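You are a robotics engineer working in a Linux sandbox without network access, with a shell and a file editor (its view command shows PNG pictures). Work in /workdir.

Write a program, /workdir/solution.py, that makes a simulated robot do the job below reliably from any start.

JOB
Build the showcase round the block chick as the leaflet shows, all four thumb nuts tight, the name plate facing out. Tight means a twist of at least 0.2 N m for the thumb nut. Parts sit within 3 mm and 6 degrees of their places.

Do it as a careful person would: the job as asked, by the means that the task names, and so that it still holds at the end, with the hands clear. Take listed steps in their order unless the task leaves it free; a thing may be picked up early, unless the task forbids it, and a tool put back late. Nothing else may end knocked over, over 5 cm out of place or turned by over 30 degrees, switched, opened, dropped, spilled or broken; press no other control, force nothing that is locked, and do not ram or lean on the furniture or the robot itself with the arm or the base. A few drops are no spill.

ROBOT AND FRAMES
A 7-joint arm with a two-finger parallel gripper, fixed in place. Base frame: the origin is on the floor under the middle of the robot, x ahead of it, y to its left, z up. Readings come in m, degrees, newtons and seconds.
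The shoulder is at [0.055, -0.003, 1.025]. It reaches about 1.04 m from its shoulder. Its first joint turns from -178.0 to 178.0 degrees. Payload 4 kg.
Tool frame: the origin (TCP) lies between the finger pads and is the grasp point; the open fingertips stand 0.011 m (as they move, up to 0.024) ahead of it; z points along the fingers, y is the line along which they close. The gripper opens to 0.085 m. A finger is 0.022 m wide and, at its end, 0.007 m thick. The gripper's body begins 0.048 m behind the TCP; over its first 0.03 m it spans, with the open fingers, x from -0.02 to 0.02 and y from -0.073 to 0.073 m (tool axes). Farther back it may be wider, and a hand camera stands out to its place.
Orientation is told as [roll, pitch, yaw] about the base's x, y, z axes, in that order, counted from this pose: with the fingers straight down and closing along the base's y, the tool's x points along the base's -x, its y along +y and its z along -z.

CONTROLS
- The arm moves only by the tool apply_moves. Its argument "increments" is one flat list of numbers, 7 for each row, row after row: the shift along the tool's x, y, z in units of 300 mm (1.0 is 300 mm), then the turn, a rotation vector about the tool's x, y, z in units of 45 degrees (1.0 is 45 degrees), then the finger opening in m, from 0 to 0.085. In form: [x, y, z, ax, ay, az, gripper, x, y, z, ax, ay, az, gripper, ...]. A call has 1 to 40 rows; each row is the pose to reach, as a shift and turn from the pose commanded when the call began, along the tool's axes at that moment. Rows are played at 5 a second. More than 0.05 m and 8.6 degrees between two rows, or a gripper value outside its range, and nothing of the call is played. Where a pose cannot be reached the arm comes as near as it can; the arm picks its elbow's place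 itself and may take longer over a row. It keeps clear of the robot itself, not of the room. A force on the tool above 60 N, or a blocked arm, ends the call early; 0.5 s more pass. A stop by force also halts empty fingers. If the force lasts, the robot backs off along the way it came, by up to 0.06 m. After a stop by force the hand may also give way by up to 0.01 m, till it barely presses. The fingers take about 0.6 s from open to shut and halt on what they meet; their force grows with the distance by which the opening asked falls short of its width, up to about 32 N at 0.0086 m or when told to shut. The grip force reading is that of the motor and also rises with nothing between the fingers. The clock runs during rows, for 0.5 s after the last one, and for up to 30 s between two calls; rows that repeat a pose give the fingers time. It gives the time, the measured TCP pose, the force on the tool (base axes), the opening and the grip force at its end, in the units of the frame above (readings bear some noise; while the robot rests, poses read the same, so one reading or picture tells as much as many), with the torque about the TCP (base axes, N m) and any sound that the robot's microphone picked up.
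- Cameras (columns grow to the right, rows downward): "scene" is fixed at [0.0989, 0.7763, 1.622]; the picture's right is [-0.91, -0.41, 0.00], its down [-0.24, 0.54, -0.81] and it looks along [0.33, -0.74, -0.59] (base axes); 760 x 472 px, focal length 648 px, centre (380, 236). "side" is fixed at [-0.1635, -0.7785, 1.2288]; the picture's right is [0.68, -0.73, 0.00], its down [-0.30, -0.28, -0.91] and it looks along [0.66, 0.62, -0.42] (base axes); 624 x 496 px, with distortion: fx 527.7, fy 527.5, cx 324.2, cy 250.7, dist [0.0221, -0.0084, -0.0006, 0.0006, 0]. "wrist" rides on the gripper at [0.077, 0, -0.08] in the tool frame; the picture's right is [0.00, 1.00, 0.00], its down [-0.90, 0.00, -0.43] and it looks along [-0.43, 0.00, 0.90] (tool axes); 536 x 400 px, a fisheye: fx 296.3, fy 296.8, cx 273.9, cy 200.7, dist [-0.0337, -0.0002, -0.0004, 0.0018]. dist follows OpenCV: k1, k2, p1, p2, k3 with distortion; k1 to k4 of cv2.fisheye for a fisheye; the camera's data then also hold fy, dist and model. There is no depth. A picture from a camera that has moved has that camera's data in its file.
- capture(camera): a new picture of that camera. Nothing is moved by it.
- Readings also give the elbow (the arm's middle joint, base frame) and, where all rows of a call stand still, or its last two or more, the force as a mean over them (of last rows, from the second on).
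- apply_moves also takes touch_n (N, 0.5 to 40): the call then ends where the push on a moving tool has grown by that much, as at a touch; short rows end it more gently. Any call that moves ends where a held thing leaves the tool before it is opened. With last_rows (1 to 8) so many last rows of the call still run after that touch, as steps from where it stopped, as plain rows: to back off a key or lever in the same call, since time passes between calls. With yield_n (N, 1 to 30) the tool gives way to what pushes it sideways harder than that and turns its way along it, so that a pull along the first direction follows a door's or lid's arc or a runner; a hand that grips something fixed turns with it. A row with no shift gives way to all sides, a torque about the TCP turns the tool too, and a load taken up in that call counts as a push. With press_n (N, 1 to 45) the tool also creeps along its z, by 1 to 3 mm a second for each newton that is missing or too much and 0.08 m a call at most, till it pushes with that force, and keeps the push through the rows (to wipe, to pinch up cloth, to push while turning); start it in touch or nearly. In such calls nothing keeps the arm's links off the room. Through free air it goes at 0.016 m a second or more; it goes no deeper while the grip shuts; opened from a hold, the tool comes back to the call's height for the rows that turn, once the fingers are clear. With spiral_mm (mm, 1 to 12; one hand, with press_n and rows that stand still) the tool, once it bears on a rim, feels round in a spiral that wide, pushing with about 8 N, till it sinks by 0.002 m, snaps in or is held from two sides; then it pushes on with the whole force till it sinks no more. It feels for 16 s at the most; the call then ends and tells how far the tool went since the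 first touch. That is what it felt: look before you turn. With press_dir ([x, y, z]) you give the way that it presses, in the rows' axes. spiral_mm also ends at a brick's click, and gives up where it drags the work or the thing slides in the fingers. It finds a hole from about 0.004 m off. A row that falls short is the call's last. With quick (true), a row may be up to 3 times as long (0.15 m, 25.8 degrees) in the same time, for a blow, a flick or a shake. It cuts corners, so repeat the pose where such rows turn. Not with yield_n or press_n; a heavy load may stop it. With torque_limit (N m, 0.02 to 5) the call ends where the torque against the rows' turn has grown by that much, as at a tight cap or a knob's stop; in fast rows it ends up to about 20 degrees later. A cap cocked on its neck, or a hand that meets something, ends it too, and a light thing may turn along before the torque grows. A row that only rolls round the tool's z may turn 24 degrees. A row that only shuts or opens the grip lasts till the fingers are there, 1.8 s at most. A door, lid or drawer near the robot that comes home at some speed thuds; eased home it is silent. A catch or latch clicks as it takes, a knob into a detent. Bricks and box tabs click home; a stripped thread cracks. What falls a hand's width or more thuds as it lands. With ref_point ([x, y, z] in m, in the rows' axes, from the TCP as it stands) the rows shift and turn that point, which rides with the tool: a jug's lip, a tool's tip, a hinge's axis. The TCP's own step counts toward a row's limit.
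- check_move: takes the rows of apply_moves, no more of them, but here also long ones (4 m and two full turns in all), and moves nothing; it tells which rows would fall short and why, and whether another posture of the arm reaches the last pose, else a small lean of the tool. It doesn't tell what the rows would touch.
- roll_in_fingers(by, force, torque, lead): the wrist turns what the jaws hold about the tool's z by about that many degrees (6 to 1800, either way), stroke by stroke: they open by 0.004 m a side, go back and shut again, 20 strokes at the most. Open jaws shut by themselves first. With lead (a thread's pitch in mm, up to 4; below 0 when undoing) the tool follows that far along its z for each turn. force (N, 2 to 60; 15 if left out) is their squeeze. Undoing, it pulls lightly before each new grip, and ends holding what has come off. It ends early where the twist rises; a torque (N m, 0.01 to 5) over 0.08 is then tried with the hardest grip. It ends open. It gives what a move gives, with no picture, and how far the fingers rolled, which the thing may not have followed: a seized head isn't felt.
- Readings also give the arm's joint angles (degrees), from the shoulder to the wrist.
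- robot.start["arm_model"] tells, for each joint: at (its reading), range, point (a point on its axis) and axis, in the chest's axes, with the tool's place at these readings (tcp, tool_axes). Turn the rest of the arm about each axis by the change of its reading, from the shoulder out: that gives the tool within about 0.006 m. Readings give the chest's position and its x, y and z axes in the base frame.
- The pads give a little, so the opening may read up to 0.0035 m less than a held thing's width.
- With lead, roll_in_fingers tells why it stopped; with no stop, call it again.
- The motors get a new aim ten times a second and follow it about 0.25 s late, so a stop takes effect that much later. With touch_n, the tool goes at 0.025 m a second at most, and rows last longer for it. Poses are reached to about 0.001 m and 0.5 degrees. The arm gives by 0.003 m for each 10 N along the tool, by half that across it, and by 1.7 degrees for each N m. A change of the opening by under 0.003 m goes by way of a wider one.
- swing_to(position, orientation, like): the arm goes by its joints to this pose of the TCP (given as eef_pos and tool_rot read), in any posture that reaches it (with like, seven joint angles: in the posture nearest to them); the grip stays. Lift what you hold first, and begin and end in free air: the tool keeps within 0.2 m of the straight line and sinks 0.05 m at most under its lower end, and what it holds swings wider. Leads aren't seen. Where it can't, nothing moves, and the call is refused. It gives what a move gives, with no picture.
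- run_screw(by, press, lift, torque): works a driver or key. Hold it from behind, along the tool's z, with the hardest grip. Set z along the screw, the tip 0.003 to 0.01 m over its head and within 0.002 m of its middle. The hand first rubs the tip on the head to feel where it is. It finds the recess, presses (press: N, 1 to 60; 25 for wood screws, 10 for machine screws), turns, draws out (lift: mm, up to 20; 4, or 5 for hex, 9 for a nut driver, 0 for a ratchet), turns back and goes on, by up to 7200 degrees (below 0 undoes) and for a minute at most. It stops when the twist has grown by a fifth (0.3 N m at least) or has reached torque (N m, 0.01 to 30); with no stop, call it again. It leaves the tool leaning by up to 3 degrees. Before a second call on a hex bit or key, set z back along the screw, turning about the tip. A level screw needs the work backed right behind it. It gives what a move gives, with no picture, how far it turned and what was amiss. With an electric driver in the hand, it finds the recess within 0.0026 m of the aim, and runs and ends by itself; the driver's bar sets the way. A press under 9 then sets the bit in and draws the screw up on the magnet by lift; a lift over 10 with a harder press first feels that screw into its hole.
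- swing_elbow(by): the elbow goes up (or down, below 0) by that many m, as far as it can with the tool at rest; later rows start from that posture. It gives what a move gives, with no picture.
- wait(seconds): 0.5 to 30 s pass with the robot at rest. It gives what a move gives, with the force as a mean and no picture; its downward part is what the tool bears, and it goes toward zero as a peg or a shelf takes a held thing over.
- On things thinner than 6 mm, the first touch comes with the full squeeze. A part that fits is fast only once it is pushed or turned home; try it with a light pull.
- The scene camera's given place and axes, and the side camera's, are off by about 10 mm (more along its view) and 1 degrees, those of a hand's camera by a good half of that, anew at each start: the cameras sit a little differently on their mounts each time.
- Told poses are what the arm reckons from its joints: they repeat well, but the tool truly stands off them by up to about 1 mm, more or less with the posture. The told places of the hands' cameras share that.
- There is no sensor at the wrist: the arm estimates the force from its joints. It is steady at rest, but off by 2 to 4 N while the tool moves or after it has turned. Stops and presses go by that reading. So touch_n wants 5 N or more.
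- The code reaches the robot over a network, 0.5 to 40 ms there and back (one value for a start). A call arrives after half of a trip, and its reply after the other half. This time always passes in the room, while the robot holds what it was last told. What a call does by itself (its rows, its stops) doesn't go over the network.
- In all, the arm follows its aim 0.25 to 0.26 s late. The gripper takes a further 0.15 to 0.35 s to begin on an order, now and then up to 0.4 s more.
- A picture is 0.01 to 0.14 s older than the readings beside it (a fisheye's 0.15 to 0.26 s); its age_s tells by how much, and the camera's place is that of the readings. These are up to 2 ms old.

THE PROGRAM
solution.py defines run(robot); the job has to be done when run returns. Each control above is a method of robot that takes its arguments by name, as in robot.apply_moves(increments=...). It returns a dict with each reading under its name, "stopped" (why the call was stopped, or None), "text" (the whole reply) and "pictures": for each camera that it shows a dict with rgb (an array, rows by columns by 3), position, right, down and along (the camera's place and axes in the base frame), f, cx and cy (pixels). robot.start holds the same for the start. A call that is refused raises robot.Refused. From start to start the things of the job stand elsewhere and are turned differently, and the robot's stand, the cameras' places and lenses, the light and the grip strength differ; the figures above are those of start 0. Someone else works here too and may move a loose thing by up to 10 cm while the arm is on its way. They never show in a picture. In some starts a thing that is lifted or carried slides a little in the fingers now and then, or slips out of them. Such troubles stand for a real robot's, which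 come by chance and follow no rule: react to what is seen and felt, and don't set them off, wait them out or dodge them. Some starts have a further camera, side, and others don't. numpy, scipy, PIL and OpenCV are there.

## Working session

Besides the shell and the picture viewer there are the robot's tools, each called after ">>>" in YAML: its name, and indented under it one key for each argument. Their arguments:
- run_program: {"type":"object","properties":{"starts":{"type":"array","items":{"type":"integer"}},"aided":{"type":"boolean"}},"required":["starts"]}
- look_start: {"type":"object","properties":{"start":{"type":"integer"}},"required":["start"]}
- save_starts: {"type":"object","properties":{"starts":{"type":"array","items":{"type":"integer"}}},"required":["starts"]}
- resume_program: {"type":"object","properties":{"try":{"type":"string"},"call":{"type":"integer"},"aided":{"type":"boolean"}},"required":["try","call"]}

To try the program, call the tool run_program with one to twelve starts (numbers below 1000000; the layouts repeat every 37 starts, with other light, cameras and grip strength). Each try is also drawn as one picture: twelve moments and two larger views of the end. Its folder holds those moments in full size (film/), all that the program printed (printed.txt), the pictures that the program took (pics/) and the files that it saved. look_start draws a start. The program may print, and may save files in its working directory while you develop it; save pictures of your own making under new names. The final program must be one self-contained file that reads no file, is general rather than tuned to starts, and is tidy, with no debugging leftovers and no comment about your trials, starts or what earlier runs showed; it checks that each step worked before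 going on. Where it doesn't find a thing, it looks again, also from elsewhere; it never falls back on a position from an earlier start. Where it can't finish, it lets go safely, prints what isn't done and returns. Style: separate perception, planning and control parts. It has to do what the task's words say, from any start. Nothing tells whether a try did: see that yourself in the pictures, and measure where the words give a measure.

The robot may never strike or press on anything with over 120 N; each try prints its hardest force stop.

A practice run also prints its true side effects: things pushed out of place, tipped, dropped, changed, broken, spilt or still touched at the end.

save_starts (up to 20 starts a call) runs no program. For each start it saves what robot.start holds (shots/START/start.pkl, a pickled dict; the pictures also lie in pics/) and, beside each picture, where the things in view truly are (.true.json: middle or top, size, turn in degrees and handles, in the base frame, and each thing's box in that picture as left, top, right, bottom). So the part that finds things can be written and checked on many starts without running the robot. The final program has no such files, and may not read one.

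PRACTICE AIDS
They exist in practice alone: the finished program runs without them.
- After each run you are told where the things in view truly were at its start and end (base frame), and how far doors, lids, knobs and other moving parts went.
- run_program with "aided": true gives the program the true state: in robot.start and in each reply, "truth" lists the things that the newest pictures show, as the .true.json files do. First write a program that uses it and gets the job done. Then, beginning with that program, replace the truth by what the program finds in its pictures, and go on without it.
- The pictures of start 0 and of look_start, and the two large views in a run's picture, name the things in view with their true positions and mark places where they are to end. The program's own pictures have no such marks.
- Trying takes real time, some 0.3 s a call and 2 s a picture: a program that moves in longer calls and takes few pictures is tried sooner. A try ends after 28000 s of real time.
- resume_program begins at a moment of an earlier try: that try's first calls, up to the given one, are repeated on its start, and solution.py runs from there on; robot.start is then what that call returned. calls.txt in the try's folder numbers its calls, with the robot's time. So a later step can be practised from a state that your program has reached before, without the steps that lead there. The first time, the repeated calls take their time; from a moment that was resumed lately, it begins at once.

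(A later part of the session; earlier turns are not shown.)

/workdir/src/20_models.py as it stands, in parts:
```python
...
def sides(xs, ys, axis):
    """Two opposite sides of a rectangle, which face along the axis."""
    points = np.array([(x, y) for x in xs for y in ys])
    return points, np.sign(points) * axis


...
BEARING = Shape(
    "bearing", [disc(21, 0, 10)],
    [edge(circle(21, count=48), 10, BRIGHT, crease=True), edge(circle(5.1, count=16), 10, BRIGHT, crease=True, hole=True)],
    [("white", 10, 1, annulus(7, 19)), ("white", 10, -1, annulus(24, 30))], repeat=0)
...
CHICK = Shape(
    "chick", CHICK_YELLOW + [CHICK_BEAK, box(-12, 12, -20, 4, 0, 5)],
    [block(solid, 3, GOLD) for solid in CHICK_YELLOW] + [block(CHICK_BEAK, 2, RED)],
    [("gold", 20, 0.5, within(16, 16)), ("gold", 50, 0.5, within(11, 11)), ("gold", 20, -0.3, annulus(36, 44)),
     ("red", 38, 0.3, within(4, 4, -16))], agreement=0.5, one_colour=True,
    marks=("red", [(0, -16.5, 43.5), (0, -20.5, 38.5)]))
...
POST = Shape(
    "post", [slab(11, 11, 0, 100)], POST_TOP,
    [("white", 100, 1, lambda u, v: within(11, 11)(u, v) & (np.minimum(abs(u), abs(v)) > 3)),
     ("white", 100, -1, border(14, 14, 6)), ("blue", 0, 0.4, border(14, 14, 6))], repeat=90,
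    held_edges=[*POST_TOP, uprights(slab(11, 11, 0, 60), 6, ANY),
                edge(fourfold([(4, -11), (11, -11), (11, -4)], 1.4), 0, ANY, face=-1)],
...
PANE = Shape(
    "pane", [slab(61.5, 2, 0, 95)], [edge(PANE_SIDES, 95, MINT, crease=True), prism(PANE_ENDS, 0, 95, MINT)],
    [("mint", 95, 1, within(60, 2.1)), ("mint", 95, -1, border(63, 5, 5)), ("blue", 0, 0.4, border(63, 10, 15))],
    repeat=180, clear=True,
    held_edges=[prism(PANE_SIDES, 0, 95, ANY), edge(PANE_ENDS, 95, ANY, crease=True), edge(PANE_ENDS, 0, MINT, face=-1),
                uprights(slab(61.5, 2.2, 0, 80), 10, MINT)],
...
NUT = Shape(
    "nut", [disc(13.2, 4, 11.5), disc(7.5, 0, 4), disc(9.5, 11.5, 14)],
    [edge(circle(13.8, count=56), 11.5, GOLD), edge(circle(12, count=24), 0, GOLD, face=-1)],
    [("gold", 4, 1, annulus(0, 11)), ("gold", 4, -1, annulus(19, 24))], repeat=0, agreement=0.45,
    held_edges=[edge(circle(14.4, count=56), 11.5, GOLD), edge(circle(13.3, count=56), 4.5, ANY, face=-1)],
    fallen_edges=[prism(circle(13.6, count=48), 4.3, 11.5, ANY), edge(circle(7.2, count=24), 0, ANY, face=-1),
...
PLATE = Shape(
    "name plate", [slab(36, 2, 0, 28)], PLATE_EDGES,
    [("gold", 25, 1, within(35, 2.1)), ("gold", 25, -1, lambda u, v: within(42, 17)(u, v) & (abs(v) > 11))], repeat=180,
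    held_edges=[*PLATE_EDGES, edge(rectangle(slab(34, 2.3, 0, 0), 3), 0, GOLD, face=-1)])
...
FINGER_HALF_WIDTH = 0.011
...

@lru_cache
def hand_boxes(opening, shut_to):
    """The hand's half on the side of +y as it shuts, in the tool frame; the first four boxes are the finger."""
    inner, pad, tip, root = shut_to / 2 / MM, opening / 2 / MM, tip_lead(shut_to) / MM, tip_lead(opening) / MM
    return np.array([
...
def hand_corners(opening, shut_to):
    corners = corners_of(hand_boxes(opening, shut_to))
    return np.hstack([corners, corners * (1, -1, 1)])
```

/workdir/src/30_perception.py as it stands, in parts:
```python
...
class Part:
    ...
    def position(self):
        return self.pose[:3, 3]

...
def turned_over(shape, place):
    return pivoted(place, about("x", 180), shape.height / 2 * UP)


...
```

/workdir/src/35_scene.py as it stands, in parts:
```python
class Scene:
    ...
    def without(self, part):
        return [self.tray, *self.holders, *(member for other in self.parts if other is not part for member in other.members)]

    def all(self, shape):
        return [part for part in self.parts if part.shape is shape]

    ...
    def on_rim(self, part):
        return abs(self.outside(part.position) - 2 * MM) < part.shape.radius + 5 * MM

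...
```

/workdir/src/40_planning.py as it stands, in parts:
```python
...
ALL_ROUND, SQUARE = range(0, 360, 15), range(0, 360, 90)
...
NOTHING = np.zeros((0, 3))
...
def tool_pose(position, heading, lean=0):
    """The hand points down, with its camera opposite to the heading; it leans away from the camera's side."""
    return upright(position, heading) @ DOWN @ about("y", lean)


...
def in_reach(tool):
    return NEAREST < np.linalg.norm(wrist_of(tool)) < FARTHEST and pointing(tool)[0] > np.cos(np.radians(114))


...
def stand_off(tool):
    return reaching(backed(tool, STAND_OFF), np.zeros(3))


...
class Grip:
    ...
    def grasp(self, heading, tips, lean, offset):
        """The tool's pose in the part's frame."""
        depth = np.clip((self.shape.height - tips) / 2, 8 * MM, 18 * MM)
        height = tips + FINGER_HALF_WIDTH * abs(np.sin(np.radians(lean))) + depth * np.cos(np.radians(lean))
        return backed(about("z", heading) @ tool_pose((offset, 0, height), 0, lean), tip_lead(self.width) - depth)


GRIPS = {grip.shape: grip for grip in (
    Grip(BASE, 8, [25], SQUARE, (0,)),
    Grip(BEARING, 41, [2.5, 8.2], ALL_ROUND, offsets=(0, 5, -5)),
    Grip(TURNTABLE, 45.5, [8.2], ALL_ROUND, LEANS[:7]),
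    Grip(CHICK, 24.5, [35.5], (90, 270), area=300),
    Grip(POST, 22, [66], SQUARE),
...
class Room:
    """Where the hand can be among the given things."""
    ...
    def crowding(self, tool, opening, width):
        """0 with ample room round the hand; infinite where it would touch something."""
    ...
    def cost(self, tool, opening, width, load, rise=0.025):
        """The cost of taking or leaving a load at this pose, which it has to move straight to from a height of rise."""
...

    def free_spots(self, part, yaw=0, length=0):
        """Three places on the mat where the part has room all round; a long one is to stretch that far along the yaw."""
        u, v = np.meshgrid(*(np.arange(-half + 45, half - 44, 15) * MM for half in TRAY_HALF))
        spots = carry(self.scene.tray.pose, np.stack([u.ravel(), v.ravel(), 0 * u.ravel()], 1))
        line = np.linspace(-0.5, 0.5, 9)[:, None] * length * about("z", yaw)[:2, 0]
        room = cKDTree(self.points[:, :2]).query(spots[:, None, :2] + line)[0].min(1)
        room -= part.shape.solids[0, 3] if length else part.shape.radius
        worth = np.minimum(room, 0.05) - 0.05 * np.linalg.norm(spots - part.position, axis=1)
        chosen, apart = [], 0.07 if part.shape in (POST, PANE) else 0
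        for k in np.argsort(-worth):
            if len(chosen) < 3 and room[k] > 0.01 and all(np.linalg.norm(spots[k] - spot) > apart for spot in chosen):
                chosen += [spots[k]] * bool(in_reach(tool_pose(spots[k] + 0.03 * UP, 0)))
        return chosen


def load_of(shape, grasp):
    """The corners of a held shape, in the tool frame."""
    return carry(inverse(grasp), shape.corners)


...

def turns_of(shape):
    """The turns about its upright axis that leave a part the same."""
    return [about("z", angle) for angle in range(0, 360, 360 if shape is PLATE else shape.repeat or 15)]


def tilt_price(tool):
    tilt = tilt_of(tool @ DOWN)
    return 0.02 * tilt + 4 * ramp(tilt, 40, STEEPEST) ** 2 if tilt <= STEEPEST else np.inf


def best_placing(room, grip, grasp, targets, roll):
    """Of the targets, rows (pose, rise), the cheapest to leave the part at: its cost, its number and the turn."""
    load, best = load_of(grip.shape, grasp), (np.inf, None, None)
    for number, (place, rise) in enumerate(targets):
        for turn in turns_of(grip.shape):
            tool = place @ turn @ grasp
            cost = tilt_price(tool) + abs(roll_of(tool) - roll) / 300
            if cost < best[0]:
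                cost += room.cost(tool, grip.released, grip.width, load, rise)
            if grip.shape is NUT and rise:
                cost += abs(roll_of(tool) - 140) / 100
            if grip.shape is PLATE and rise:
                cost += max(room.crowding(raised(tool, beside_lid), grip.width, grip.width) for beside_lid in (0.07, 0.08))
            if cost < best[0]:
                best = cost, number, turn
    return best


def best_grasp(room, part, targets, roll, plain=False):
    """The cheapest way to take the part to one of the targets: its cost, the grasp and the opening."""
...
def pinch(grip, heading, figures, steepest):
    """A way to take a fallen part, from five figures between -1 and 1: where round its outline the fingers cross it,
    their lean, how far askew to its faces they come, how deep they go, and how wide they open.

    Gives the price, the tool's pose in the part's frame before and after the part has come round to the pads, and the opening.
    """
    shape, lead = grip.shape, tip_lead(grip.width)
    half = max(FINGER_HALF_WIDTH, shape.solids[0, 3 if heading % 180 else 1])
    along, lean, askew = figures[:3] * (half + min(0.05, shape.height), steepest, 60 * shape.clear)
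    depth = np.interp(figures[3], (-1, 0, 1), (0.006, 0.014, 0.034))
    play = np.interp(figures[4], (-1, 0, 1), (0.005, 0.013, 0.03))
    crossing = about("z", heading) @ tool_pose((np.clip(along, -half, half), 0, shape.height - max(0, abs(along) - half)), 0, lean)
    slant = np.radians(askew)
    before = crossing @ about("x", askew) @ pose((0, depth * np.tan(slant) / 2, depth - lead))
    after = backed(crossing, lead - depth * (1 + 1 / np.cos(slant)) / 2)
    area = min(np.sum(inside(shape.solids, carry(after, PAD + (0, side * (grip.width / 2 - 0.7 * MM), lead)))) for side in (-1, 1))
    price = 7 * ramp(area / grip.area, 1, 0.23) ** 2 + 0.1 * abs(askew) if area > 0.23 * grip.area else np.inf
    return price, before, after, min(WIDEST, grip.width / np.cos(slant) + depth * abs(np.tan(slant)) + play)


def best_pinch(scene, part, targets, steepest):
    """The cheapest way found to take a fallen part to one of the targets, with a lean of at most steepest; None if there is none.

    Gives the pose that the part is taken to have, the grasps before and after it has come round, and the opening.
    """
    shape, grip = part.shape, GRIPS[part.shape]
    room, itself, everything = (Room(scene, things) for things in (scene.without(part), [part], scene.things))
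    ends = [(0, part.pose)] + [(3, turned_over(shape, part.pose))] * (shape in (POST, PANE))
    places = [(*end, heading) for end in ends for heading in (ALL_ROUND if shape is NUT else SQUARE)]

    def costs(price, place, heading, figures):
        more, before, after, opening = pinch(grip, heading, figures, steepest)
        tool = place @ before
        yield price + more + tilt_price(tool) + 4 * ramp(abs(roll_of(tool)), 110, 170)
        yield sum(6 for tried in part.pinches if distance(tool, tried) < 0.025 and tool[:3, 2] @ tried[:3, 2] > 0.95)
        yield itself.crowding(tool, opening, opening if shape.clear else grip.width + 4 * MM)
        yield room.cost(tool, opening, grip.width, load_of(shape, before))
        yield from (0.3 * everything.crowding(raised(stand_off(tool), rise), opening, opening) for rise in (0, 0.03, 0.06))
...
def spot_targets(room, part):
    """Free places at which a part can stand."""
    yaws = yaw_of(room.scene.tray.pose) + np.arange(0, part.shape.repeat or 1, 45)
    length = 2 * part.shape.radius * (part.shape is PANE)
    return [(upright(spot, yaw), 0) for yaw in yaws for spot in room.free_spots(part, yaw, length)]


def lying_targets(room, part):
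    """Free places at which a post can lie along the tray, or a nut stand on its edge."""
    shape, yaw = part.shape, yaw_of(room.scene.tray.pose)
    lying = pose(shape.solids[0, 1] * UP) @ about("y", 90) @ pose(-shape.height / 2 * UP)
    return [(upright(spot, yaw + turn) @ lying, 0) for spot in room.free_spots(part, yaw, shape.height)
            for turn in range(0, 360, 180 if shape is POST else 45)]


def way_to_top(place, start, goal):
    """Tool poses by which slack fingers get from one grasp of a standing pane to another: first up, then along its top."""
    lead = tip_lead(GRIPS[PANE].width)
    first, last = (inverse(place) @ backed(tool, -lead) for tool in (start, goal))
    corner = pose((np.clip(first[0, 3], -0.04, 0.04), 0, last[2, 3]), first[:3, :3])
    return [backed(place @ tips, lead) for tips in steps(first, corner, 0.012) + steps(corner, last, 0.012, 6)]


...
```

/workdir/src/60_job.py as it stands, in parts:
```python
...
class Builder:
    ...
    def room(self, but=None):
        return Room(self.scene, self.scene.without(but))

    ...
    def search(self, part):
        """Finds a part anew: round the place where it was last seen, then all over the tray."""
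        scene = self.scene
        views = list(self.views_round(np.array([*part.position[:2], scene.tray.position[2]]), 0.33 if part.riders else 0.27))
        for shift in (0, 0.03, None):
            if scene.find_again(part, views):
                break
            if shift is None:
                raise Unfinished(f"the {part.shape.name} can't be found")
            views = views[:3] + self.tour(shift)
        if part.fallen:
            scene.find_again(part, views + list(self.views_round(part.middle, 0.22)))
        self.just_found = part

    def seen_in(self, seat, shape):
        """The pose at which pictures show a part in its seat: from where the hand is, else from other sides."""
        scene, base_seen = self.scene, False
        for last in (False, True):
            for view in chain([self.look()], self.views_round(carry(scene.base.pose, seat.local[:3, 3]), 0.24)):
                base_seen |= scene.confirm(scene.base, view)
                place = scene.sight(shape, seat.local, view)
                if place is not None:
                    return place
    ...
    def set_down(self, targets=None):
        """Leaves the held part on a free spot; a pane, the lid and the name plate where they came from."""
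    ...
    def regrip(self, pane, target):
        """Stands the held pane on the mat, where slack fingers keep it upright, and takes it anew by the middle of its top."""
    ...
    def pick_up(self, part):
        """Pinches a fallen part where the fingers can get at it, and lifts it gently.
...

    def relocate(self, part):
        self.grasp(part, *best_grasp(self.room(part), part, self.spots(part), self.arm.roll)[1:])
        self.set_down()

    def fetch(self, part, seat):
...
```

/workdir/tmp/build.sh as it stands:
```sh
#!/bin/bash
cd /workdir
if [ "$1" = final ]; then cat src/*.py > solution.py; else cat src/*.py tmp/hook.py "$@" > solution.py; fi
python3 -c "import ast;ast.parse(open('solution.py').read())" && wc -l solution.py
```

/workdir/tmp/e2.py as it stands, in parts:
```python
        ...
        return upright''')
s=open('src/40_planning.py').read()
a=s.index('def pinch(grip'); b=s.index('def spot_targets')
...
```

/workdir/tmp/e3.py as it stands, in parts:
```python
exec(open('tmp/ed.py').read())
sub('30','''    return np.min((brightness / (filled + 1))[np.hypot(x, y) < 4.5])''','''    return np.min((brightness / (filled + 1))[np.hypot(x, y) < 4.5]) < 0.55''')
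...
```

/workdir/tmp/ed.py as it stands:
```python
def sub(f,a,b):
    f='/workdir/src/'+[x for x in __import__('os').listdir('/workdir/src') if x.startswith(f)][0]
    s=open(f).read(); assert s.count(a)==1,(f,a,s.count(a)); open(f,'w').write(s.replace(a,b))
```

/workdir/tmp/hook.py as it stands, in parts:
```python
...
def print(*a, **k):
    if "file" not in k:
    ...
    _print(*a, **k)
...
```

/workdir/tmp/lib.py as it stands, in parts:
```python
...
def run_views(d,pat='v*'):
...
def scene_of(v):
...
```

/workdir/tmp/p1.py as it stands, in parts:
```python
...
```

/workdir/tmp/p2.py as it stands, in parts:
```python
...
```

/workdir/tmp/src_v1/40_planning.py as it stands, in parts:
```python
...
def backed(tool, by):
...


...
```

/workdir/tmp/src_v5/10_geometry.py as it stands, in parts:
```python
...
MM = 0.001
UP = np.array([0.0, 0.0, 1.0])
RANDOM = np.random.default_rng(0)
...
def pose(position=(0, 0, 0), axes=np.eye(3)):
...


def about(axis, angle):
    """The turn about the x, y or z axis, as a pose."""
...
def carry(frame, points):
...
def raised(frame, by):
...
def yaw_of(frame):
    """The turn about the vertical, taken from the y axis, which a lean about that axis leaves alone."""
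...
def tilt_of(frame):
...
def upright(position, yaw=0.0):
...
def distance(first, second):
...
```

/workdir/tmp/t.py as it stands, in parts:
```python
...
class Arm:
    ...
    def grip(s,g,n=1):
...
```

```bash
cd /workdir; cat > tmp/e4.py <<'E'
exec(open('tmp/ed.py').read())
sub('40','''    half = max(FINGER_HALF_WIDTH, shape.solids[0, 3 if heading % 180 else 1])
    along, lean, askew = figures[:3] * (half + min(0.05, shape.height), steepest, 60 * shape.clear)
''','''    lean, askew = figures[1:3] * (steepest, 60 * shape.clear)
''')
sub('40','''    crossing = about("z", heading) @ tool_pose((np.clip(along, -half, half), 0, shape.height - max(0, abs(along) - half)), 0, lean)
''','''    if shape in (POST, PANE):
        half = shape.solids[0, 1]
        along = figures[0] * (half + 0.05)
        crossing = tool_pose((np.clip(along, -half, half), 0, shape.height - max(0, abs(along) - half)), 0, lean)
    else:
        crossing = tool_pose(shape.solids[0, 4:6].mean() * UP, 0, lean) @ pose((figures[0] * 0.012, 0, -0.008))
    crossing = about("z", heading) @ crossing
''')
sub('40','''five figures between -1 and 1: where round its outline the fingers cross it,''','''five figures between -1 and 1: where the fingers cross its outline,''')
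E
python3 tmp/e4.py; OMP_NUM_THREADS=1 python3 tmp/p2.py;  OMP_NUM_THREADS=1 python3 tmp/p1.py
```

```text
True [ 0.47 -0.26  0.76] [ 0.47 -0.11  0.75]
24
[39217. 16333.  2754.  1422.    82.     0.]
True
90.4 tip [-4.68 -1.25  4.61] tilts 48.48446110037655 41.51553895790806 open 0.03381098861870319 area 50 0.9765844895845087Traceback (most recent call last):
  File "/workdir/tmp/p1.py", line 5, in <module>
    t=time.time(); plan=best_pinch(sc,p,targets,st); place,b,a,o=plan
                                                     ^^^^^^^^^^^
TypeError: cannot unpack non-iterable NoneType object
```

```bash
cd /workdir; cat > tmp/e5.py <<'E'
exec(open('tmp/ed.py').read())
sub('40','''def turns_of(shape):
    """The turns about its upright axis that leave a part the same."""
    return [about("z", angle) for angle in range(0, 360, 360 if shape is PLATE else shape.repeat or 15)]''','''@lru_cache
def turns_of(shape):
    """The turns about its upright axis that leave a part the same."""
    return np.array([about("z", angle) for angle in range(0, 360, 360 if shape is PLATE else shape.repeat or 15)])''')
sub('40','''        for turn in turns_of(grip.shape):
            tool = place @ turn @ grasp
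''','''        turns = turns_of(grip.shape)
        for turn in turns[abs((place @ turns @ grasp)[:, 2, 1]) < (0.05 if tilt_of(place) > 45 and grip.shape is NUT else 1)]:
            tool = place @ turn @ grasp
''')
E
python3 tmp/e5.py; cat > tmp/p2.py <<'E'
exec(open('tmp/lib.py').read())
v=run_views('019_start39','v083*')[0]; sc=scene_of(v); p=min(sc.all(NUT),key=lambda p:np.linalg.norm(p.position-v.state['tool'][:3,3]))
p.fallen=True; room=Room(sc,sc.without(p)); p.pose=lying_targets(room,p)[0][0]; print(p.pose); itself=Room(sc,[p]); g=GRIPS[NUT]; T=spot_targets(room,p); print(len(T))
n=np.zeros(7); everything=Room(sc,sc.things)
for k in range(10000):
    f=RANDOM.uniform(-1,1,5); pr,b,a,o=pinch(g,RANDOM.choice(ALL_ROUND),f,60); tool=p.pose@b
    for i,c in enumerate((lambda:pr,lambda:tilt_price(tool),lambda:itself.crowding(tool,o,g.width+0.004),lambda:room.cost(tool,o,g.width,load_of(NUT,b)),lambda:sum(everything.crowding(raised(stand_off(tool), rise), o, o) for rise in (0, 0.03, 0.06)),lambda:best_placing(room,g,a,T,0)[0])):
        if c()==np.inf: break
        n[i]+=1
print(n)
E
time OMP_NUM_THREADS=1 python3 tmp/p2.py
```

```text
[[ 0.    1.    0.    0.47]
 [-0.    0.   -1.   -0.26]
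 [-1.    0.    0.    0.76]
 [ 0.    0.    0.    1.  ]]
3
[9780. 2448.  119.   81.   81.    3.    0.]
real	0m6.262s
user	0m6.222s
sys	0m0.032s
```

```bash
cd /workdir; cat > tmp/e6.py <<'E'
exec(open('tmp/ed.py').read())
sub('40','''    places = [(*end, heading) for end in ends for heading in (ALL_ROUND if shape is NUT else SQUARE)]
''','''    headings = [heading for heading in ALL_ROUND if is_level(part.pose @ about("z", heading))] if shape is NUT else SQUARE
    places = [(*end, heading) for end in ends for heading in headings]
''')
sub('40','''        turns = turns_of(grip.shape)
        for turn in turns[abs((place @ turns @ grasp)[:, 2, 1]) < (0.05 if tilt_of(place) > 45 and grip.shape is NUT else 1)]:
''','''        turns = turns_of(grip.shape)
        for turn in turns[is_level(place @ turns @ grasp)] if grip.shape is NUT else turns:
''')
sub('40','''def tilt_price(tool):''','''def is_level(tool):
    """Whether the line along which the fingers close is about level."""
    return abs(tool[..., 2, 1]) < np.sin(np.radians(8))


def tilt_price(tool):''')
E
python3 tmp/e6.py; OMP_NUM_THREADS=1 python3 tmp/p1.py
```

```text
True
36.3 tip [-4.68 -1.25  4.61] tilts 48.48446110037655 41.51553895790806 open 0.03381098861870319 area 50 0.9765844895845087
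Traceback (most recent call last):
  File "/workdir/tmp/p1.py", line 5, in <module>
    t=time.time(); plan=best_pinch(sc,p,targets,st); place,b,a,o=plan
                                                     ^^^^^^^^^^^
TypeError: cannot unpack non-iterable NoneType object
```

```bash
cd /workdir; cat > tmp/p2.py <<'E'
exec(open('tmp/lib.py').read())
v=run_views('019_start39','v083*')[0]; sc=scene_of(v); p=min(sc.all(NUT),key=lambda p:np.linalg.norm(p.position-v.state['tool'][:3,3]))
p.fallen=True; room=Room(sc,sc.without(p)); g=GRIPS[NUT]; T=spot_targets(room,p)
for place,_ in lying_targets(room,p)[:8]:
    p.pose=place; itself=Room(sc,[p]); n=np.zeros(6); everything=Room(sc,sc.things)
    for k in range(1500):
        f=RANDOM.uniform(-1,1,5); pr,b,a,o=pinch(g,RANDOM.choice([0,180]),f,60); tool=p.pose@b
        for i,c in enumerate((lambda:pr,lambda:tilt_price(tool),lambda:itself.crowding(tool,o,g.width+0.004),lambda:room.cost(tool,o,g.width,load_of(NUT,b)),lambda:sum(everything.crowding(raised(stand_off(tool), rise), o, o) for rise in (0, 0.03, 0.06)),lambda:best_placing(room,g,a,T,0)[0])):
            if c()==np.inf: break
            n[i]+=1
    print(n,[round(room.cost(place@g.grasp(h,0.0015,l,0),0.035,g.width,NOTHING),1) for h in (0,180) for l in (-45,45)])
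E
time OMP_NUM_THREADS=1 python3 tmp/p2.py
```

```text
[1474.  565.  154.  113.  113.    6.] [inf, inf, inf, inf]
[1471.  564.  154.   17.   17.    0.] [inf, inf, inf, inf]
[1463.  564.  143.   47.   47.    4.] [inf, inf, inf, inf]
[1462.  557.  161.    0.    0.    0.] [inf, inf, inf, inf]
[1467.  554.  139.    0.    0.    0.] [inf, inf, inf, inf]
[1468.  554.  172.    0.    0.    0.] [inf, inf, inf, inf]
[1460.  550.  164.  159.  159.   10.] [inf, inf, inf, inf]
[1472.  547.  169.  162.  162.   17.] [inf, inf, inf, inf]
real	0m12.511s
user	0m12.456s
sys	0m0.048s
```

```bash
cd /workdir; cat > tmp/e7.py <<'E'
exec(open('tmp/ed.py').read())
s=open('src/40_planning.py').read()
a=s.index('def lying_targets'); b=s.index('def way_to_top')
s=s[:a]+'''def lying_targets(room, part):
    """Free places at which a post can lie along the tray, or a nut stand on its edge with room to take it from its head's side."""
    shape, grip, yaw = part.shape, GRIPS[part.shape], yaw_of(room.scene.tray.pose)
    lying = pose(shape.solids[0, 1] * UP) @ about("y", 90) @ pose(-shape.height / 2 * UP)
    places = [upright(spot, yaw + turn) @ lying for spot in room.free_spots(part, yaw, shape.height)
              for turn in range(0, 360, 180 if shape is POST else 30)]
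    if shape is NUT:
        grasps = [backed(tool_pose(9 * MM * UP, heading, lean), 0.02) for heading, lean in ((0, -45), (180, 45))]
        costs = [min(room.cost(place @ grasp, grip.released, grip.width, NOTHING) for grasp in grasps) for place in places]
        places = [places[k] for k in np.argsort(costs)[:9] if costs[k] < np.inf]
    return [(place, 0) for place in places]


'''+s[b:]
open('src/40_planning.py','w').write(s)
E
python3 tmp/e7.py; OMP_NUM_THREADS=1 python3 tmp/p1.py; tmp/build.sh tmp/x_fall.py
```

```text
True
2259 solution.py
Traceback (most recent call last):
  File "/workdir/tmp/p1.py", line 5, in <module>
    t=time.time(); plan=best_pinch(sc,p,targets,st); place,b,a,o=plan
                                                     ^^^^^^^^^^^
TypeError: cannot unpack non-iterable NoneType object
```

```bash
cd /workdir; cat > tmp/p2.py <<'E'
exec(open('tmp/lib.py').read())
v=run_views('019_start39','v083*')[0]; sc=scene_of(v); p=min(sc.all(NUT),key=lambda p:np.linalg.norm(p.position-v.state['tool'][:3,3]))
p.pose=turned_over(NUT,p.pose); p.fallen=True; room=Room(sc,sc.without(p)); g=GRIPS[NUT]; T=lying_targets(room,p); print(len(T))
lying = pose(0.0132 * UP) @ about("y", 90) @ pose(-0.007 * UP)
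for h,l in ((0,-45),(180,45)):
    t=upright(room.free_spots(p)[0],0)@lying@backed(tool_pose(9 * MM * UP, h, l), 0.02); print(t, (carry(t,hand_corners(g.released,g.width))[...,2].min(1)-sc.tray.position[2])*1000)
E
time OMP_NUM_THREADS=1 python3 tmp/p2.py
```

```text
9
[[-0.71  0.   -0.71  0.49]
 [ 0.    1.    0.   -0.26]
 [ 0.71  0.   -0.71  0.78]
 [ 0.    0.    0.    1.  ]] [  3.01  15.74  27.76  41.48  47.14  69.77  45.73 124.92  96.64  91.69]
[[ 0.71 -0.   -0.71  0.49]
 [-0.   -1.   -0.   -0.26]
 [-0.71  0.   -0.71  0.78]
 [ 0.    0.    0.    1.  ]] [ 3.01 15.74 27.76 41.48 47.14 69.77 83.91  8.96 54.21 56.33]
real	0m0.516s
user	0m0.480s
sys	0m0.036s
```

```bash
cd /workdir; cat > tmp/e8.py <<'E'
exec(open('tmp/ed.py').read())
sub('40','''        grasps = [backed(tool_pose(9 * MM * UP, heading, lean), 0.02) for heading, lean in ((0, -45), (180, 45))]
        costs = [min(room.cost(place @ grasp, grip.released, grip.width, NOTHING) for grasp in grasps) for place in places]
''','''        sides = [[backed(tool_pose(8 * MM * UP, heading, sign * lean), 0.02) for heading, sign in ((0, -1), (180, 1))] for lean in (45, 135)]
        costs = [sum(min(room.cost(place @ grasp, grip.released, grip.width, NOTHING) for grasp in grasps) for grasps in sides)
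                 for place in places]
''')
sub('40','''or a nut stand on its edge with room to take it from its head's side."""''','''or a nut stand on its edge with room for the hand on both sides."""''')
E
python3 tmp/e8.py; sed -i 's/sides = \[\[backed/ways = [[backed/; s/for grasps in sides)/for grasps in ways)/' src/40_planning.py; OMP_NUM_THREADS=1 python3 tmp/p1.py; tmp/build.sh tmp/x_fall.py
```

```text
True
2260 solution.py
Traceback (most recent call last):
  File "/workdir/tmp/p1.py", line 5, in <module>
    t=time.time(); plan=best_pinch(sc,p,targets,st); place,b,a,o=plan
                                                     ^^^^^^^^^^^
TypeError: cannot unpack non-iterable NoneType object
```

```bash
cd /workdir; cat > tmp/p2.py <<'E'
exec(open('tmp/lib.py').read())
v=run_views('019_start39','v083*')[0]; sc=scene_of(v); p=min(sc.all(NUT),key=lambda p:np.linalg.norm(p.position-v.state['tool'][:3,3]))
p.pose=turned_over(NUT,p.pose); p.fallen=True; room=Room(sc,sc.without(p)); g=GRIPS[NUT]; T=lying_targets(room,p); print(len(T), room.free_spots(p,0,0.014))
lying = pose(0.0132 * UP) @ about("y", 90) @ pose(-0.007 * UP)
for turn in range(0,360,30):
  place=upright(room.free_spots(p)[0],turn)@lying
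  print(turn,[(round(room.crowding(t,g.released,g.width),1),in_reach(t),round(room.cost(t,g.released,g.width,NOTHING),1)) for t in [place@backed(tool_pose(8 * MM * UP, h, s*l), 0.02) for l in (45,135) for h,s in ((0,-1),(180,1))]])
E
time OMP_NUM_THREADS=1 python3 tmp/p2.py | sed 's/np.float64//g; s/np\.//g'
```

```text
0 [array([ 0.47, -0.26,  0.75]), array([ 0.48, -0.26,  0.75]), array([ 0.45, -0.26,  0.75])]
0 [((0.0), True_, (inf)), ((7.7), True_, (inf)), ((1.6), True_, (3.6)), ((0.5), True_, (2.5))]
30 [(inf, True_, inf), (inf, True_, inf), ((1.0), True_, (1.0)), ((0.0), True_, (0.0))]
60 [(inf, True_, inf), (inf, True_, inf), ((1.0), True_, (1.0)), ((0.0), True_, (0.0))]
90 [(inf, True_, inf), (inf, True_, inf), ((1.0), True_, (1.0)), ((0.0), True_, (0.0))]
120 [(inf, True_, inf), (inf, True_, inf), ((1.0), True_, (inf)), ((0.0), True_, (inf))]
150 [(inf, False_, inf), (inf, False_, inf), ((2.0), False_, inf), ((0.0), False_, inf)]
180 [((0.5), True_, (2.5)), ((2.1), True_, (4.1)), ((7.9), True_, (inf)), ((0.0), True_, (inf))]
210 [((0.0), True_, (0.0)), ((1.0), True_, (1.0)), (inf, True_, inf), (inf, True_, inf)]
240 [((0.0), True_, (0.0)), ((1.0), True_, (1.0)), (inf, True_, inf), (inf, True_, inf)]
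270 [((0.0), True_, (0.0)), ((1.0), True_, (1.0)), (inf, True_, inf), (inf, True_, inf)]
300 [((0.0), True_, (inf)), ((1.0), True_, (inf)), (inf, True_, inf), (inf, True_, inf)]
330 [((0.0), False_, inf), ((1.7), False_, inf), (inf, True_, inf), (inf, True_, inf)]
real	0m0.672s
user	0m0.622s
sys	0m0.052s
```

```bash
cd /workdir; cat > tmp/e9.py <<'E'
exec(open('tmp/ed.py').read())
sub('40','''    def free_spots(self, part, yaw=0, length=0):
        """Three places on the mat''','''    def free_spots(self, part, yaw=0, length=0, count=3):
        """Places on the mat''')
sub('40','''0.07 if part.shape in (POST, PANE) else 0''','''0.07 if length or part.shape is POST else 0''')
sub('40','''if len(chosen) < 3 and room''','''if len(chosen) < count and room''')
sub('40','''    places = [upright(spot, yaw + turn) @ lying for spot in room.free_spots(part, yaw, shape.height)
              for turn in range(0, 360, 180 if shape is POST else 30)]
''','''    count, step = (3, 180) if shape is POST else (20, 30)
    spots = room.free_spots(part, yaw, shape.height, count)
    places = [upright(spot, yaw + turn) @ lying for spot in spots for turn in range(0, 360, step)]
''')
sub('40','''                 for place in places]
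        places = [places[k] for k in np.argsort(costs)[:9]''','''                 + 4 * distance(place, part.pose) for place in places]
        places = [places[k] for k in np.argsort(costs)[:6]''')
sub('60','''    def relocate(self, part):
        self.grasp(''','''    def relocate(self, part):
        if part.fallen:
            return self.set_down(self.pick_up(part))
        self.grasp(''')
sub('60','''            if part.fallen:
                targets = self.pick_up(part)
                if part.shape is not PANE:
                    self.set_down(targets)
                    continue
            if part.held:
                return self.regrip(part, target)
            cost, grasp, opening = best_grasp(self.room(part), part, target, self.arm.roll, plain=part.shape is NUT)
            steady = tilt_of(part.pose) < 4 and not scene.on_rim(part)
            if part.shape not in (NUT, BEARING, CHICK) or (steady and cost < 6):
                return self.grasp(part, grasp, opening)
            self.relocate(part)''','''            if part.fallen and part.shape is PANE:
                self.pick_up(part)
            if part.held:
                return self.regrip(part, target)
            if not part.fallen:
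                cost, grasp, opening = best_grasp(self.room(part), part, target, self.arm.roll, plain=part.shape is NUT)
                steady = tilt_of(part.pose) < 4 and not scene.on_rim(part)
                if part.shape not in (NUT, BEARING, CHICK) or (steady and cost < 6):
                    return self.grasp(part, grasp, opening)
            self.relocate(part)''')
E
python3 tmp/e9.py; OMP_NUM_THREADS=1 python3 tmp/p1.py; tmp/build.sh tmp/x_fall.py
```

```text
True
21.0 tip [-4.02 -4.02  4.06] tilts 53.89716622170024 36.102833741460046 open 0.05525991944762038 area 53 0.8876984884660215
86.9 tip [-3.48 -3.48  9.45] tilts 41.24837949519341 48.75162050480659 open 0.049171051640652795 area 57 1.5158198648328363
2261 solution.py
```

```bash
cd /workdir; wc -l src/*.py; cat tmp/x_fall.py; cat tmp/hook.py; cat tmp/build.sh
```

```text
    94 src/10_geometry.py
   269 src/20_models.py
   422 src/30_perception.py
   267 src/35_scene.py
   423 src/40_planning.py
   161 src/50_control.py
   463 src/60_job.py
  2099 total


# ---- experiment: drop small parts on the way to the base
import random
SETBACKS, LIMIT = 14, 760
def _things():
    T = _B.get("truth") or []
    return T["things"] if isinstance(T, dict) else T
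def _drop(self, part, rnd, rows=(2, 17)):
    arm, sc = self.arm, self.scene
    self.grasp(part, *best_grasp(self.room(part), part, self.spots(part) if part.shape not in (LID, PLATE) else [(part.pose, 0)], arm.roll)[1:])
    room = self.room(part); start = arm.command
    goal = room.over(shifted(start, (sc.base.position - part.position) * (1, 1, 0) * 0.8), arm.load)
    way = arm.line(start, raised(start, 0.03), 0.01); way += room.route(way[-1], arm.roll, goal, arm.load)
    k = min(len(way), rnd.randint(*rows)); arm.play(way[:k] + [way[k - 1]])
    arm.let_be(); arm.set_grip(min(WIDEST, arm.opening + 0.012)); _log("DROP", part.shape.name, k, _p(part.pose))
    arm.move(room.over(arm.command))
def _dbuild(self):
    self.survey(); sc, arm = self.scene, self.arm
    rnd = random.Random(int(abs(sc.base.position[0] * 1e6)))
    def restore(part):
        for _ in range(5):
            if not part.fallen: return
            self.set_down(self.pick_up(part))
    for shape in (CHICK, PLATE, BEARING, TURNTABLE):
        part = sc.all(shape)[0]
        try: _drop(self, part, rnd)
        except Setback as e: _log("NO DROP", e); continue
        list(self.views_round(np.array([*part.position[:2], sc.tray.position[2]]), 0.27))
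        T = [t for t in _things() if any(k in t["name"] and s is shape for k, s in _KEY.items())]
        if T:
            _log("LANDED", shape.name, T[0]["centre"], T[0]["yaw"], "tilt", T[0]["tilt"], "z", round((T[0]["centre"][2] - sc.tray.position[2]) * 1000))
            part.pose = upright(np.array(T[0]["centre"]) - shape.height / 2 * UP, T[0]["yaw"]); list(self.views_round(part.middle, 0.22))
        else: _log("LANDED", shape.name, "unseen")
    nuts = sc.all(NUT)
    for n in range(7):
        part = nuts[n % 4]
        if part not in sc.parts: continue
        try:
            _drop(self, part, rnd, (6, 17)); self.lost.append(part)
            self.persist(part, lambda: restore(part))
            self.search(part); _log("RESULT", "fallen" if part.fallen else "upright", _true(part))
        except (Unfinished, Setback) as e:
            _log("RESULT failed", e); self.lost.clear(); sc.parts.remove(part)
            if arm.part: arm.release(0.05)
Builder.build = _dbuild


# ---- DEV HOOK
import pickle, time, traceback
np.set_printoptions(precision=1, suppress=True, linewidth=200)
_L = open("log.txt", "w"); _B = {}; _n = [0, 0, 0]
_KEY = {"base": BASE, "lid": LID, "turntable": TURNTABLE, "post": POST, "pane": PANE, "bearing": BEARING, "plate": PLATE, "nut": NUT, "chick": CHICK}
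class _Abort(BaseException): pass
def _log(*a):
    b = _B.get("b"); t = b.arm.reply.get("time_s", 0) if b else 0
    print(f"{t:6.1f} c{_n[1]}", *a, file=_L, flush=True)
def _p(m): return "None" if m is None else f"{m[:3,3]*1000} y{yaw_of(m):.1f} t{tilt_of(m):.1f}"
def _true(part):
    T = _B.get("truth") or []
    T = T["things"] if isinstance(T, dict) else T
    C = [t for t in T if any(k in t["name"] and s is part.shape for k, s in _KEY.items())]
    if not C: return ""
    c = carry(part.pose, [0, {BASE: -0.01, CHICK: 0.004}.get(part.shape, 0), part.shape.height / 2])
    t = min(C, key=lambda t: np.linalg.norm(t["centre"] - c)); r = part.shape.repeat
    if part.shape is NUT and np.linalg.norm(t["centre"] - c) > 0.03: return ""
    return f"ERR{(c - t['centre'])*1000}" + (f" dy{(yaw_of(part.pose) - t['yaw'] + r/2) % r - r/2:.1f}" if r else "") + (f" TILT{t['tilt']}" if t["tilt"] else "")
class _Robot:
    def __init__(s, r): s.r = r; s.start = r.start; s.Refused = r.Refused
    def __getattr__(s, k):
        def f(**kw):
            _n[1] += 1
            try: r = getattr(s.r, k)(**kw)
            except s.Refused as e: _log("REFUSED", k, e); raise
            if r.get("truth"): _B["truth"] = r["truth"]
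            if k != "capture":
                txt = r["text"]; snd = [l for l in txt.split("\n") if "sound" in l.lower() or "heard" in l.lower()]
                if r["stopped"] or snd or k != "apply_moves" or VERBOSE:
                    _log("   >", k[:5], len(kw.get("increments", [])) // 7, {a[:5]: b for a, b in kw.items() if a in ("by", "touch_n")}, np.array(r["eef_pos"]) * 1000, np.array(r["tool_rot"]), "F", np.array(r["contact_force"]), "Tz", r["wrist_torque"][2], f"o{r['opening']*1000:.1f} g{r['grasp_force']}", "J", np.round(r["joint angles"]).astype(int)[2:], f"e{r['elbow'][2]:.2f}", (r["stopped"] or "").replace("stopped in ", "").replace("the force on the tool changed by as much as was asked", "touch")[:60], snd or "", r.get("fingers rolled", ""))
                if r.get("time_s", 0) > LIMIT: raise _Abort("time")
            return r
        return f
def _state(b):
    names = {s: k for k, s in _KEY.items()}
    return dict(parts=[(names[m.shape], m.pose, m is not p, m.held) for p in b.scene.parts for m in p.members], tray=b.scene.tray.pose, mount=b.scene.camera.mount, gains=b.scene.camera.gains,
                holders=[([k for k, s in _KEY.items() if HOLDERS.get(s) is p.shape][0], p.pose) for p in b.scene.holders], in_hand=b.arm.in_hand, tool=b.arm.tool, call=_n[1], filled=len(b.done))
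def _wrap(cls, name, before=None, after=None):
    old = getattr(cls, name)
    def new(self, *a, **k):
        ctx = before(self, *a, **k) if before else None
        r = old(self, *a, **k)
        if after: after(self, r, ctx, *a, **k)
        return r
    setattr(cls, name, new)
def _look(b, v, ctx):
    import inspect
    who = [f.function for f in inspect.stack(0)[2:5] if f.function not in ("new", "<listcomp>", "<lambda>", "<genexpr>")][0]
    _n[0] += 1
    pic = dict(rgb=v.rgb, position=v.told[:3, 3], right=v.told[:3, 0], down=v.told[:3, 1], along=v.told[:3, 2], f=v.focal[0], fy=v.focal[1], cx=v.centre[0], cy=v.centre[1], dist=v.distortion)
    pickle.dump(dict(pictures=dict(wrist=pic), arm=dict(opening=v.opening), truth=_B.get("truth"), state=_state(b)), open(f"v{_n[0]:03d}_{who}.pkl", "wb"))
_wrap(Builder, "look", after=_look)
_fit = fit; _last = []
def fit(parts, *a, **k):
    _fit(parts, *a, **k); _last.append(parts[0]); del _last[:-90]
def _q(m): return next((f"q{p.quality:.2f}/{p.edges_seen}" for p in _last if p.pose is m), f"best q{max(p.quality for p in _last):.2f}")
def _pre(self, part, *a): _last.clear(); return getattr(part, "pose", None)
_wrap(Scene, "confirm", _pre, lambda s, r, c, p, v: _log(f"  v{_n[0]} confirm", p.shape.name, r, _q(_last[-1].pose), "d", (_last[-1].position - c[:3, 3]) * 1000, _true(p)))
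_wrap(Scene, "sight", _pre, lambda s, r, c, sh, local, v: _log(f"  v{_n[0]} sight", sh.name, _q(r), "NONE" if r is None else (r[:3, 3] - (s.base.pose @ local)[:3, 3]) * 1000, "" if r is None else _true(Part(sh, r))))
_sih = see_in_hand
def see_in_hand(part, view, tool, *a):
    _last.clear(); r = _sih(part, view, tool, *a)
    _log(f"  v{_n[0]} hand", part.shape.name, _q(r), f"n{len(_last)}", "NONE" if r is None else f"tool d{(r[:3, 3] - part.position) @ tool[:3, :3] * 1000} r{turn_between(inverse(tool) @ part.pose, inverse(tool) @ r)} " + _true(part.at(r)))
    return r
_wrap(Builder, "tighten", after=lambda b, r, c, *a: _log("   tight", r))
def _survey(b, r, ctx):
    _log("mount", b.scene.camera.mount[:3, 3] * 1000, turn_between(np.eye(4), b.scene.camera.mount), "tray", _p(b.scene.tray.pose))
    _B["truth"] = b.robot.start.get("truth")
    for p in b.scene.parts: _log("  survey", p.shape.name, _p(p.pose), f"q{p.quality:.2f}", _true(p))
_wrap(Builder, "survey", after=_survey)
_wrap(Builder, "search", lambda b, p, *a: _log("SEARCH", p.shape.name, _p(p.pose)), lambda b, r, c, p, *a: _log("FOUND", p.fallen, p.shape.name, _p(p.pose), _true(p)))
_wrap(Builder, "grasp", lambda b, p, g, o, *a: g is None or _log("GRASP", p.shape.name, f"lean {tilt_of(g @ DOWN):.0f} at", g[:3, 3] * 1000, f"open {o*1000:.0f}"), lambda b, r, c, p, *a: _log("   held", f"{b.arm.opening*1000:.1f} g{b.arm.reply['grasp_force']}"))
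_wrap(Builder, "sink", after=lambda b, r, c, p, level, *a: _log(f"   sink to {level*1000:.1f}: {r*1000:.1f}"))
_wrap(Builder, "lower", after=lambda b, r, c, p, *a: _log("   lower", r, p.shape.name, "" if not r or not _B["probe"].any() else f"probe in tool {(c[:3, :3] @ np.append(_B['probe'], 0)) @ b.arm.tool[:3, :3]}"), before=lambda b, p, place, *a: place)
_B["probe"] = np.zeros(2)
class _Probes(list):
    def __iter__(s):
        for p in list.__iter__(s): _B["probe"] = np.array(p); yield p
PROBES = _Probes(PROBES)
_bp = best_pinch
def best_pinch(scene, part, targets, *a):
    r = _bp(scene, part, targets, *a)
    if r is None: _log("PINCH none", *a); return r
    place, b, af, o = r; tool = place @ b
    _log(f"PINCH tip", backed(af, -0.0235)[:3, 3] * 1000, f"lean {tilt_of(af @ DOWN):.0f} askew {np.linalg.norm(turn_between(b, af)):.0f} tilt {tilt_of(tool @ DOWN):.0f} roll {roll_of(tool):.0f} open {o*1000:.0f}")
    return r
for _name in ("pick_up", "regrip"): _wrap(Builder, _name, lambda b, *a, _name=_name: (globals().update(VERBOSE=True), _log(_name.upper())), lambda *a: globals().update(VERBOSE=False))
_sbf = see_between_fingers
def see_between_fingers(part, view, *a):
    _last.clear(); r = _sbf(part, view, *a)
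    _log(f"  v{_n[0]} between", _q(r), "d", carry(inverse(part.pose), r[:3, 3]) * 1000, _true(part.at(r))); return r
_wrap(Builder, "relocate", lambda b, p: _log("RELOCATE", p.shape.name))
_wrap(Builder, "set_down", lambda b, *a: _log("SET DOWN"))
_wrap(Builder, "hover", after=lambda b, r, c, *a: _log("   hover", _p(r), "tool tilt", round(tilt_of(b.arm.tool @ DOWN)), "J", np.round(b.arm.reply["joint angles"]).astype(int)))
_wrap(Builder, "mount", lambda b, p, s: _log("MOUNT", p.shape.name, f"cpu {time.process_time():.0f} real {time.time() - _B['t0']:.0f}"))
_wrap(Arm, "swing", lambda a, room, goal: _log("SWING", _p(goal), _p(a.tool)))
_wrap(Builder, "__init__", after=lambda b, *a: _B.update(b=b))
for _name in ():
    _wrap(Builder, _name, lambda b, *a: (globals().update(VERBOSE=True), _log("SCREW", _p(b.arm.tool), _p(a[0].pose) if isinstance(a[0], Part) else _p(a[1])))[0], lambda *a: globals().update(VERBOSE=False))
_print = print
def print(*a, **k):
    if "file" not in k:
        _log("PRINT", *a); _n[2] += "trying again" in str(a)
        if _n[2] > SETBACKS: raise _Abort("setbacks")
    _print(*a, **k)
_run = run
def run(robot):
    _B["t0"] = time.time()
    try: _run(_Robot(robot))
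    except _Abort as e: _log("ABORT", e); _print("ABORT", e)
    except Exception: _log(traceback.format_exc()); raise
    _log("END real", round(time.time() - _B["t0"]))
VERBOSE, LIMIT, SETBACKS = False, 1900, 12
#!/bin/bash
cd /workdir
if [ "$1" = final ]; then cat src/*.py > solution.py; else cat src/*.py tmp/hook.py "$@" > solution.py; fi
python3 -c "import ast;ast.parse(open('solution.py').read())" && wc -l solution.py
```

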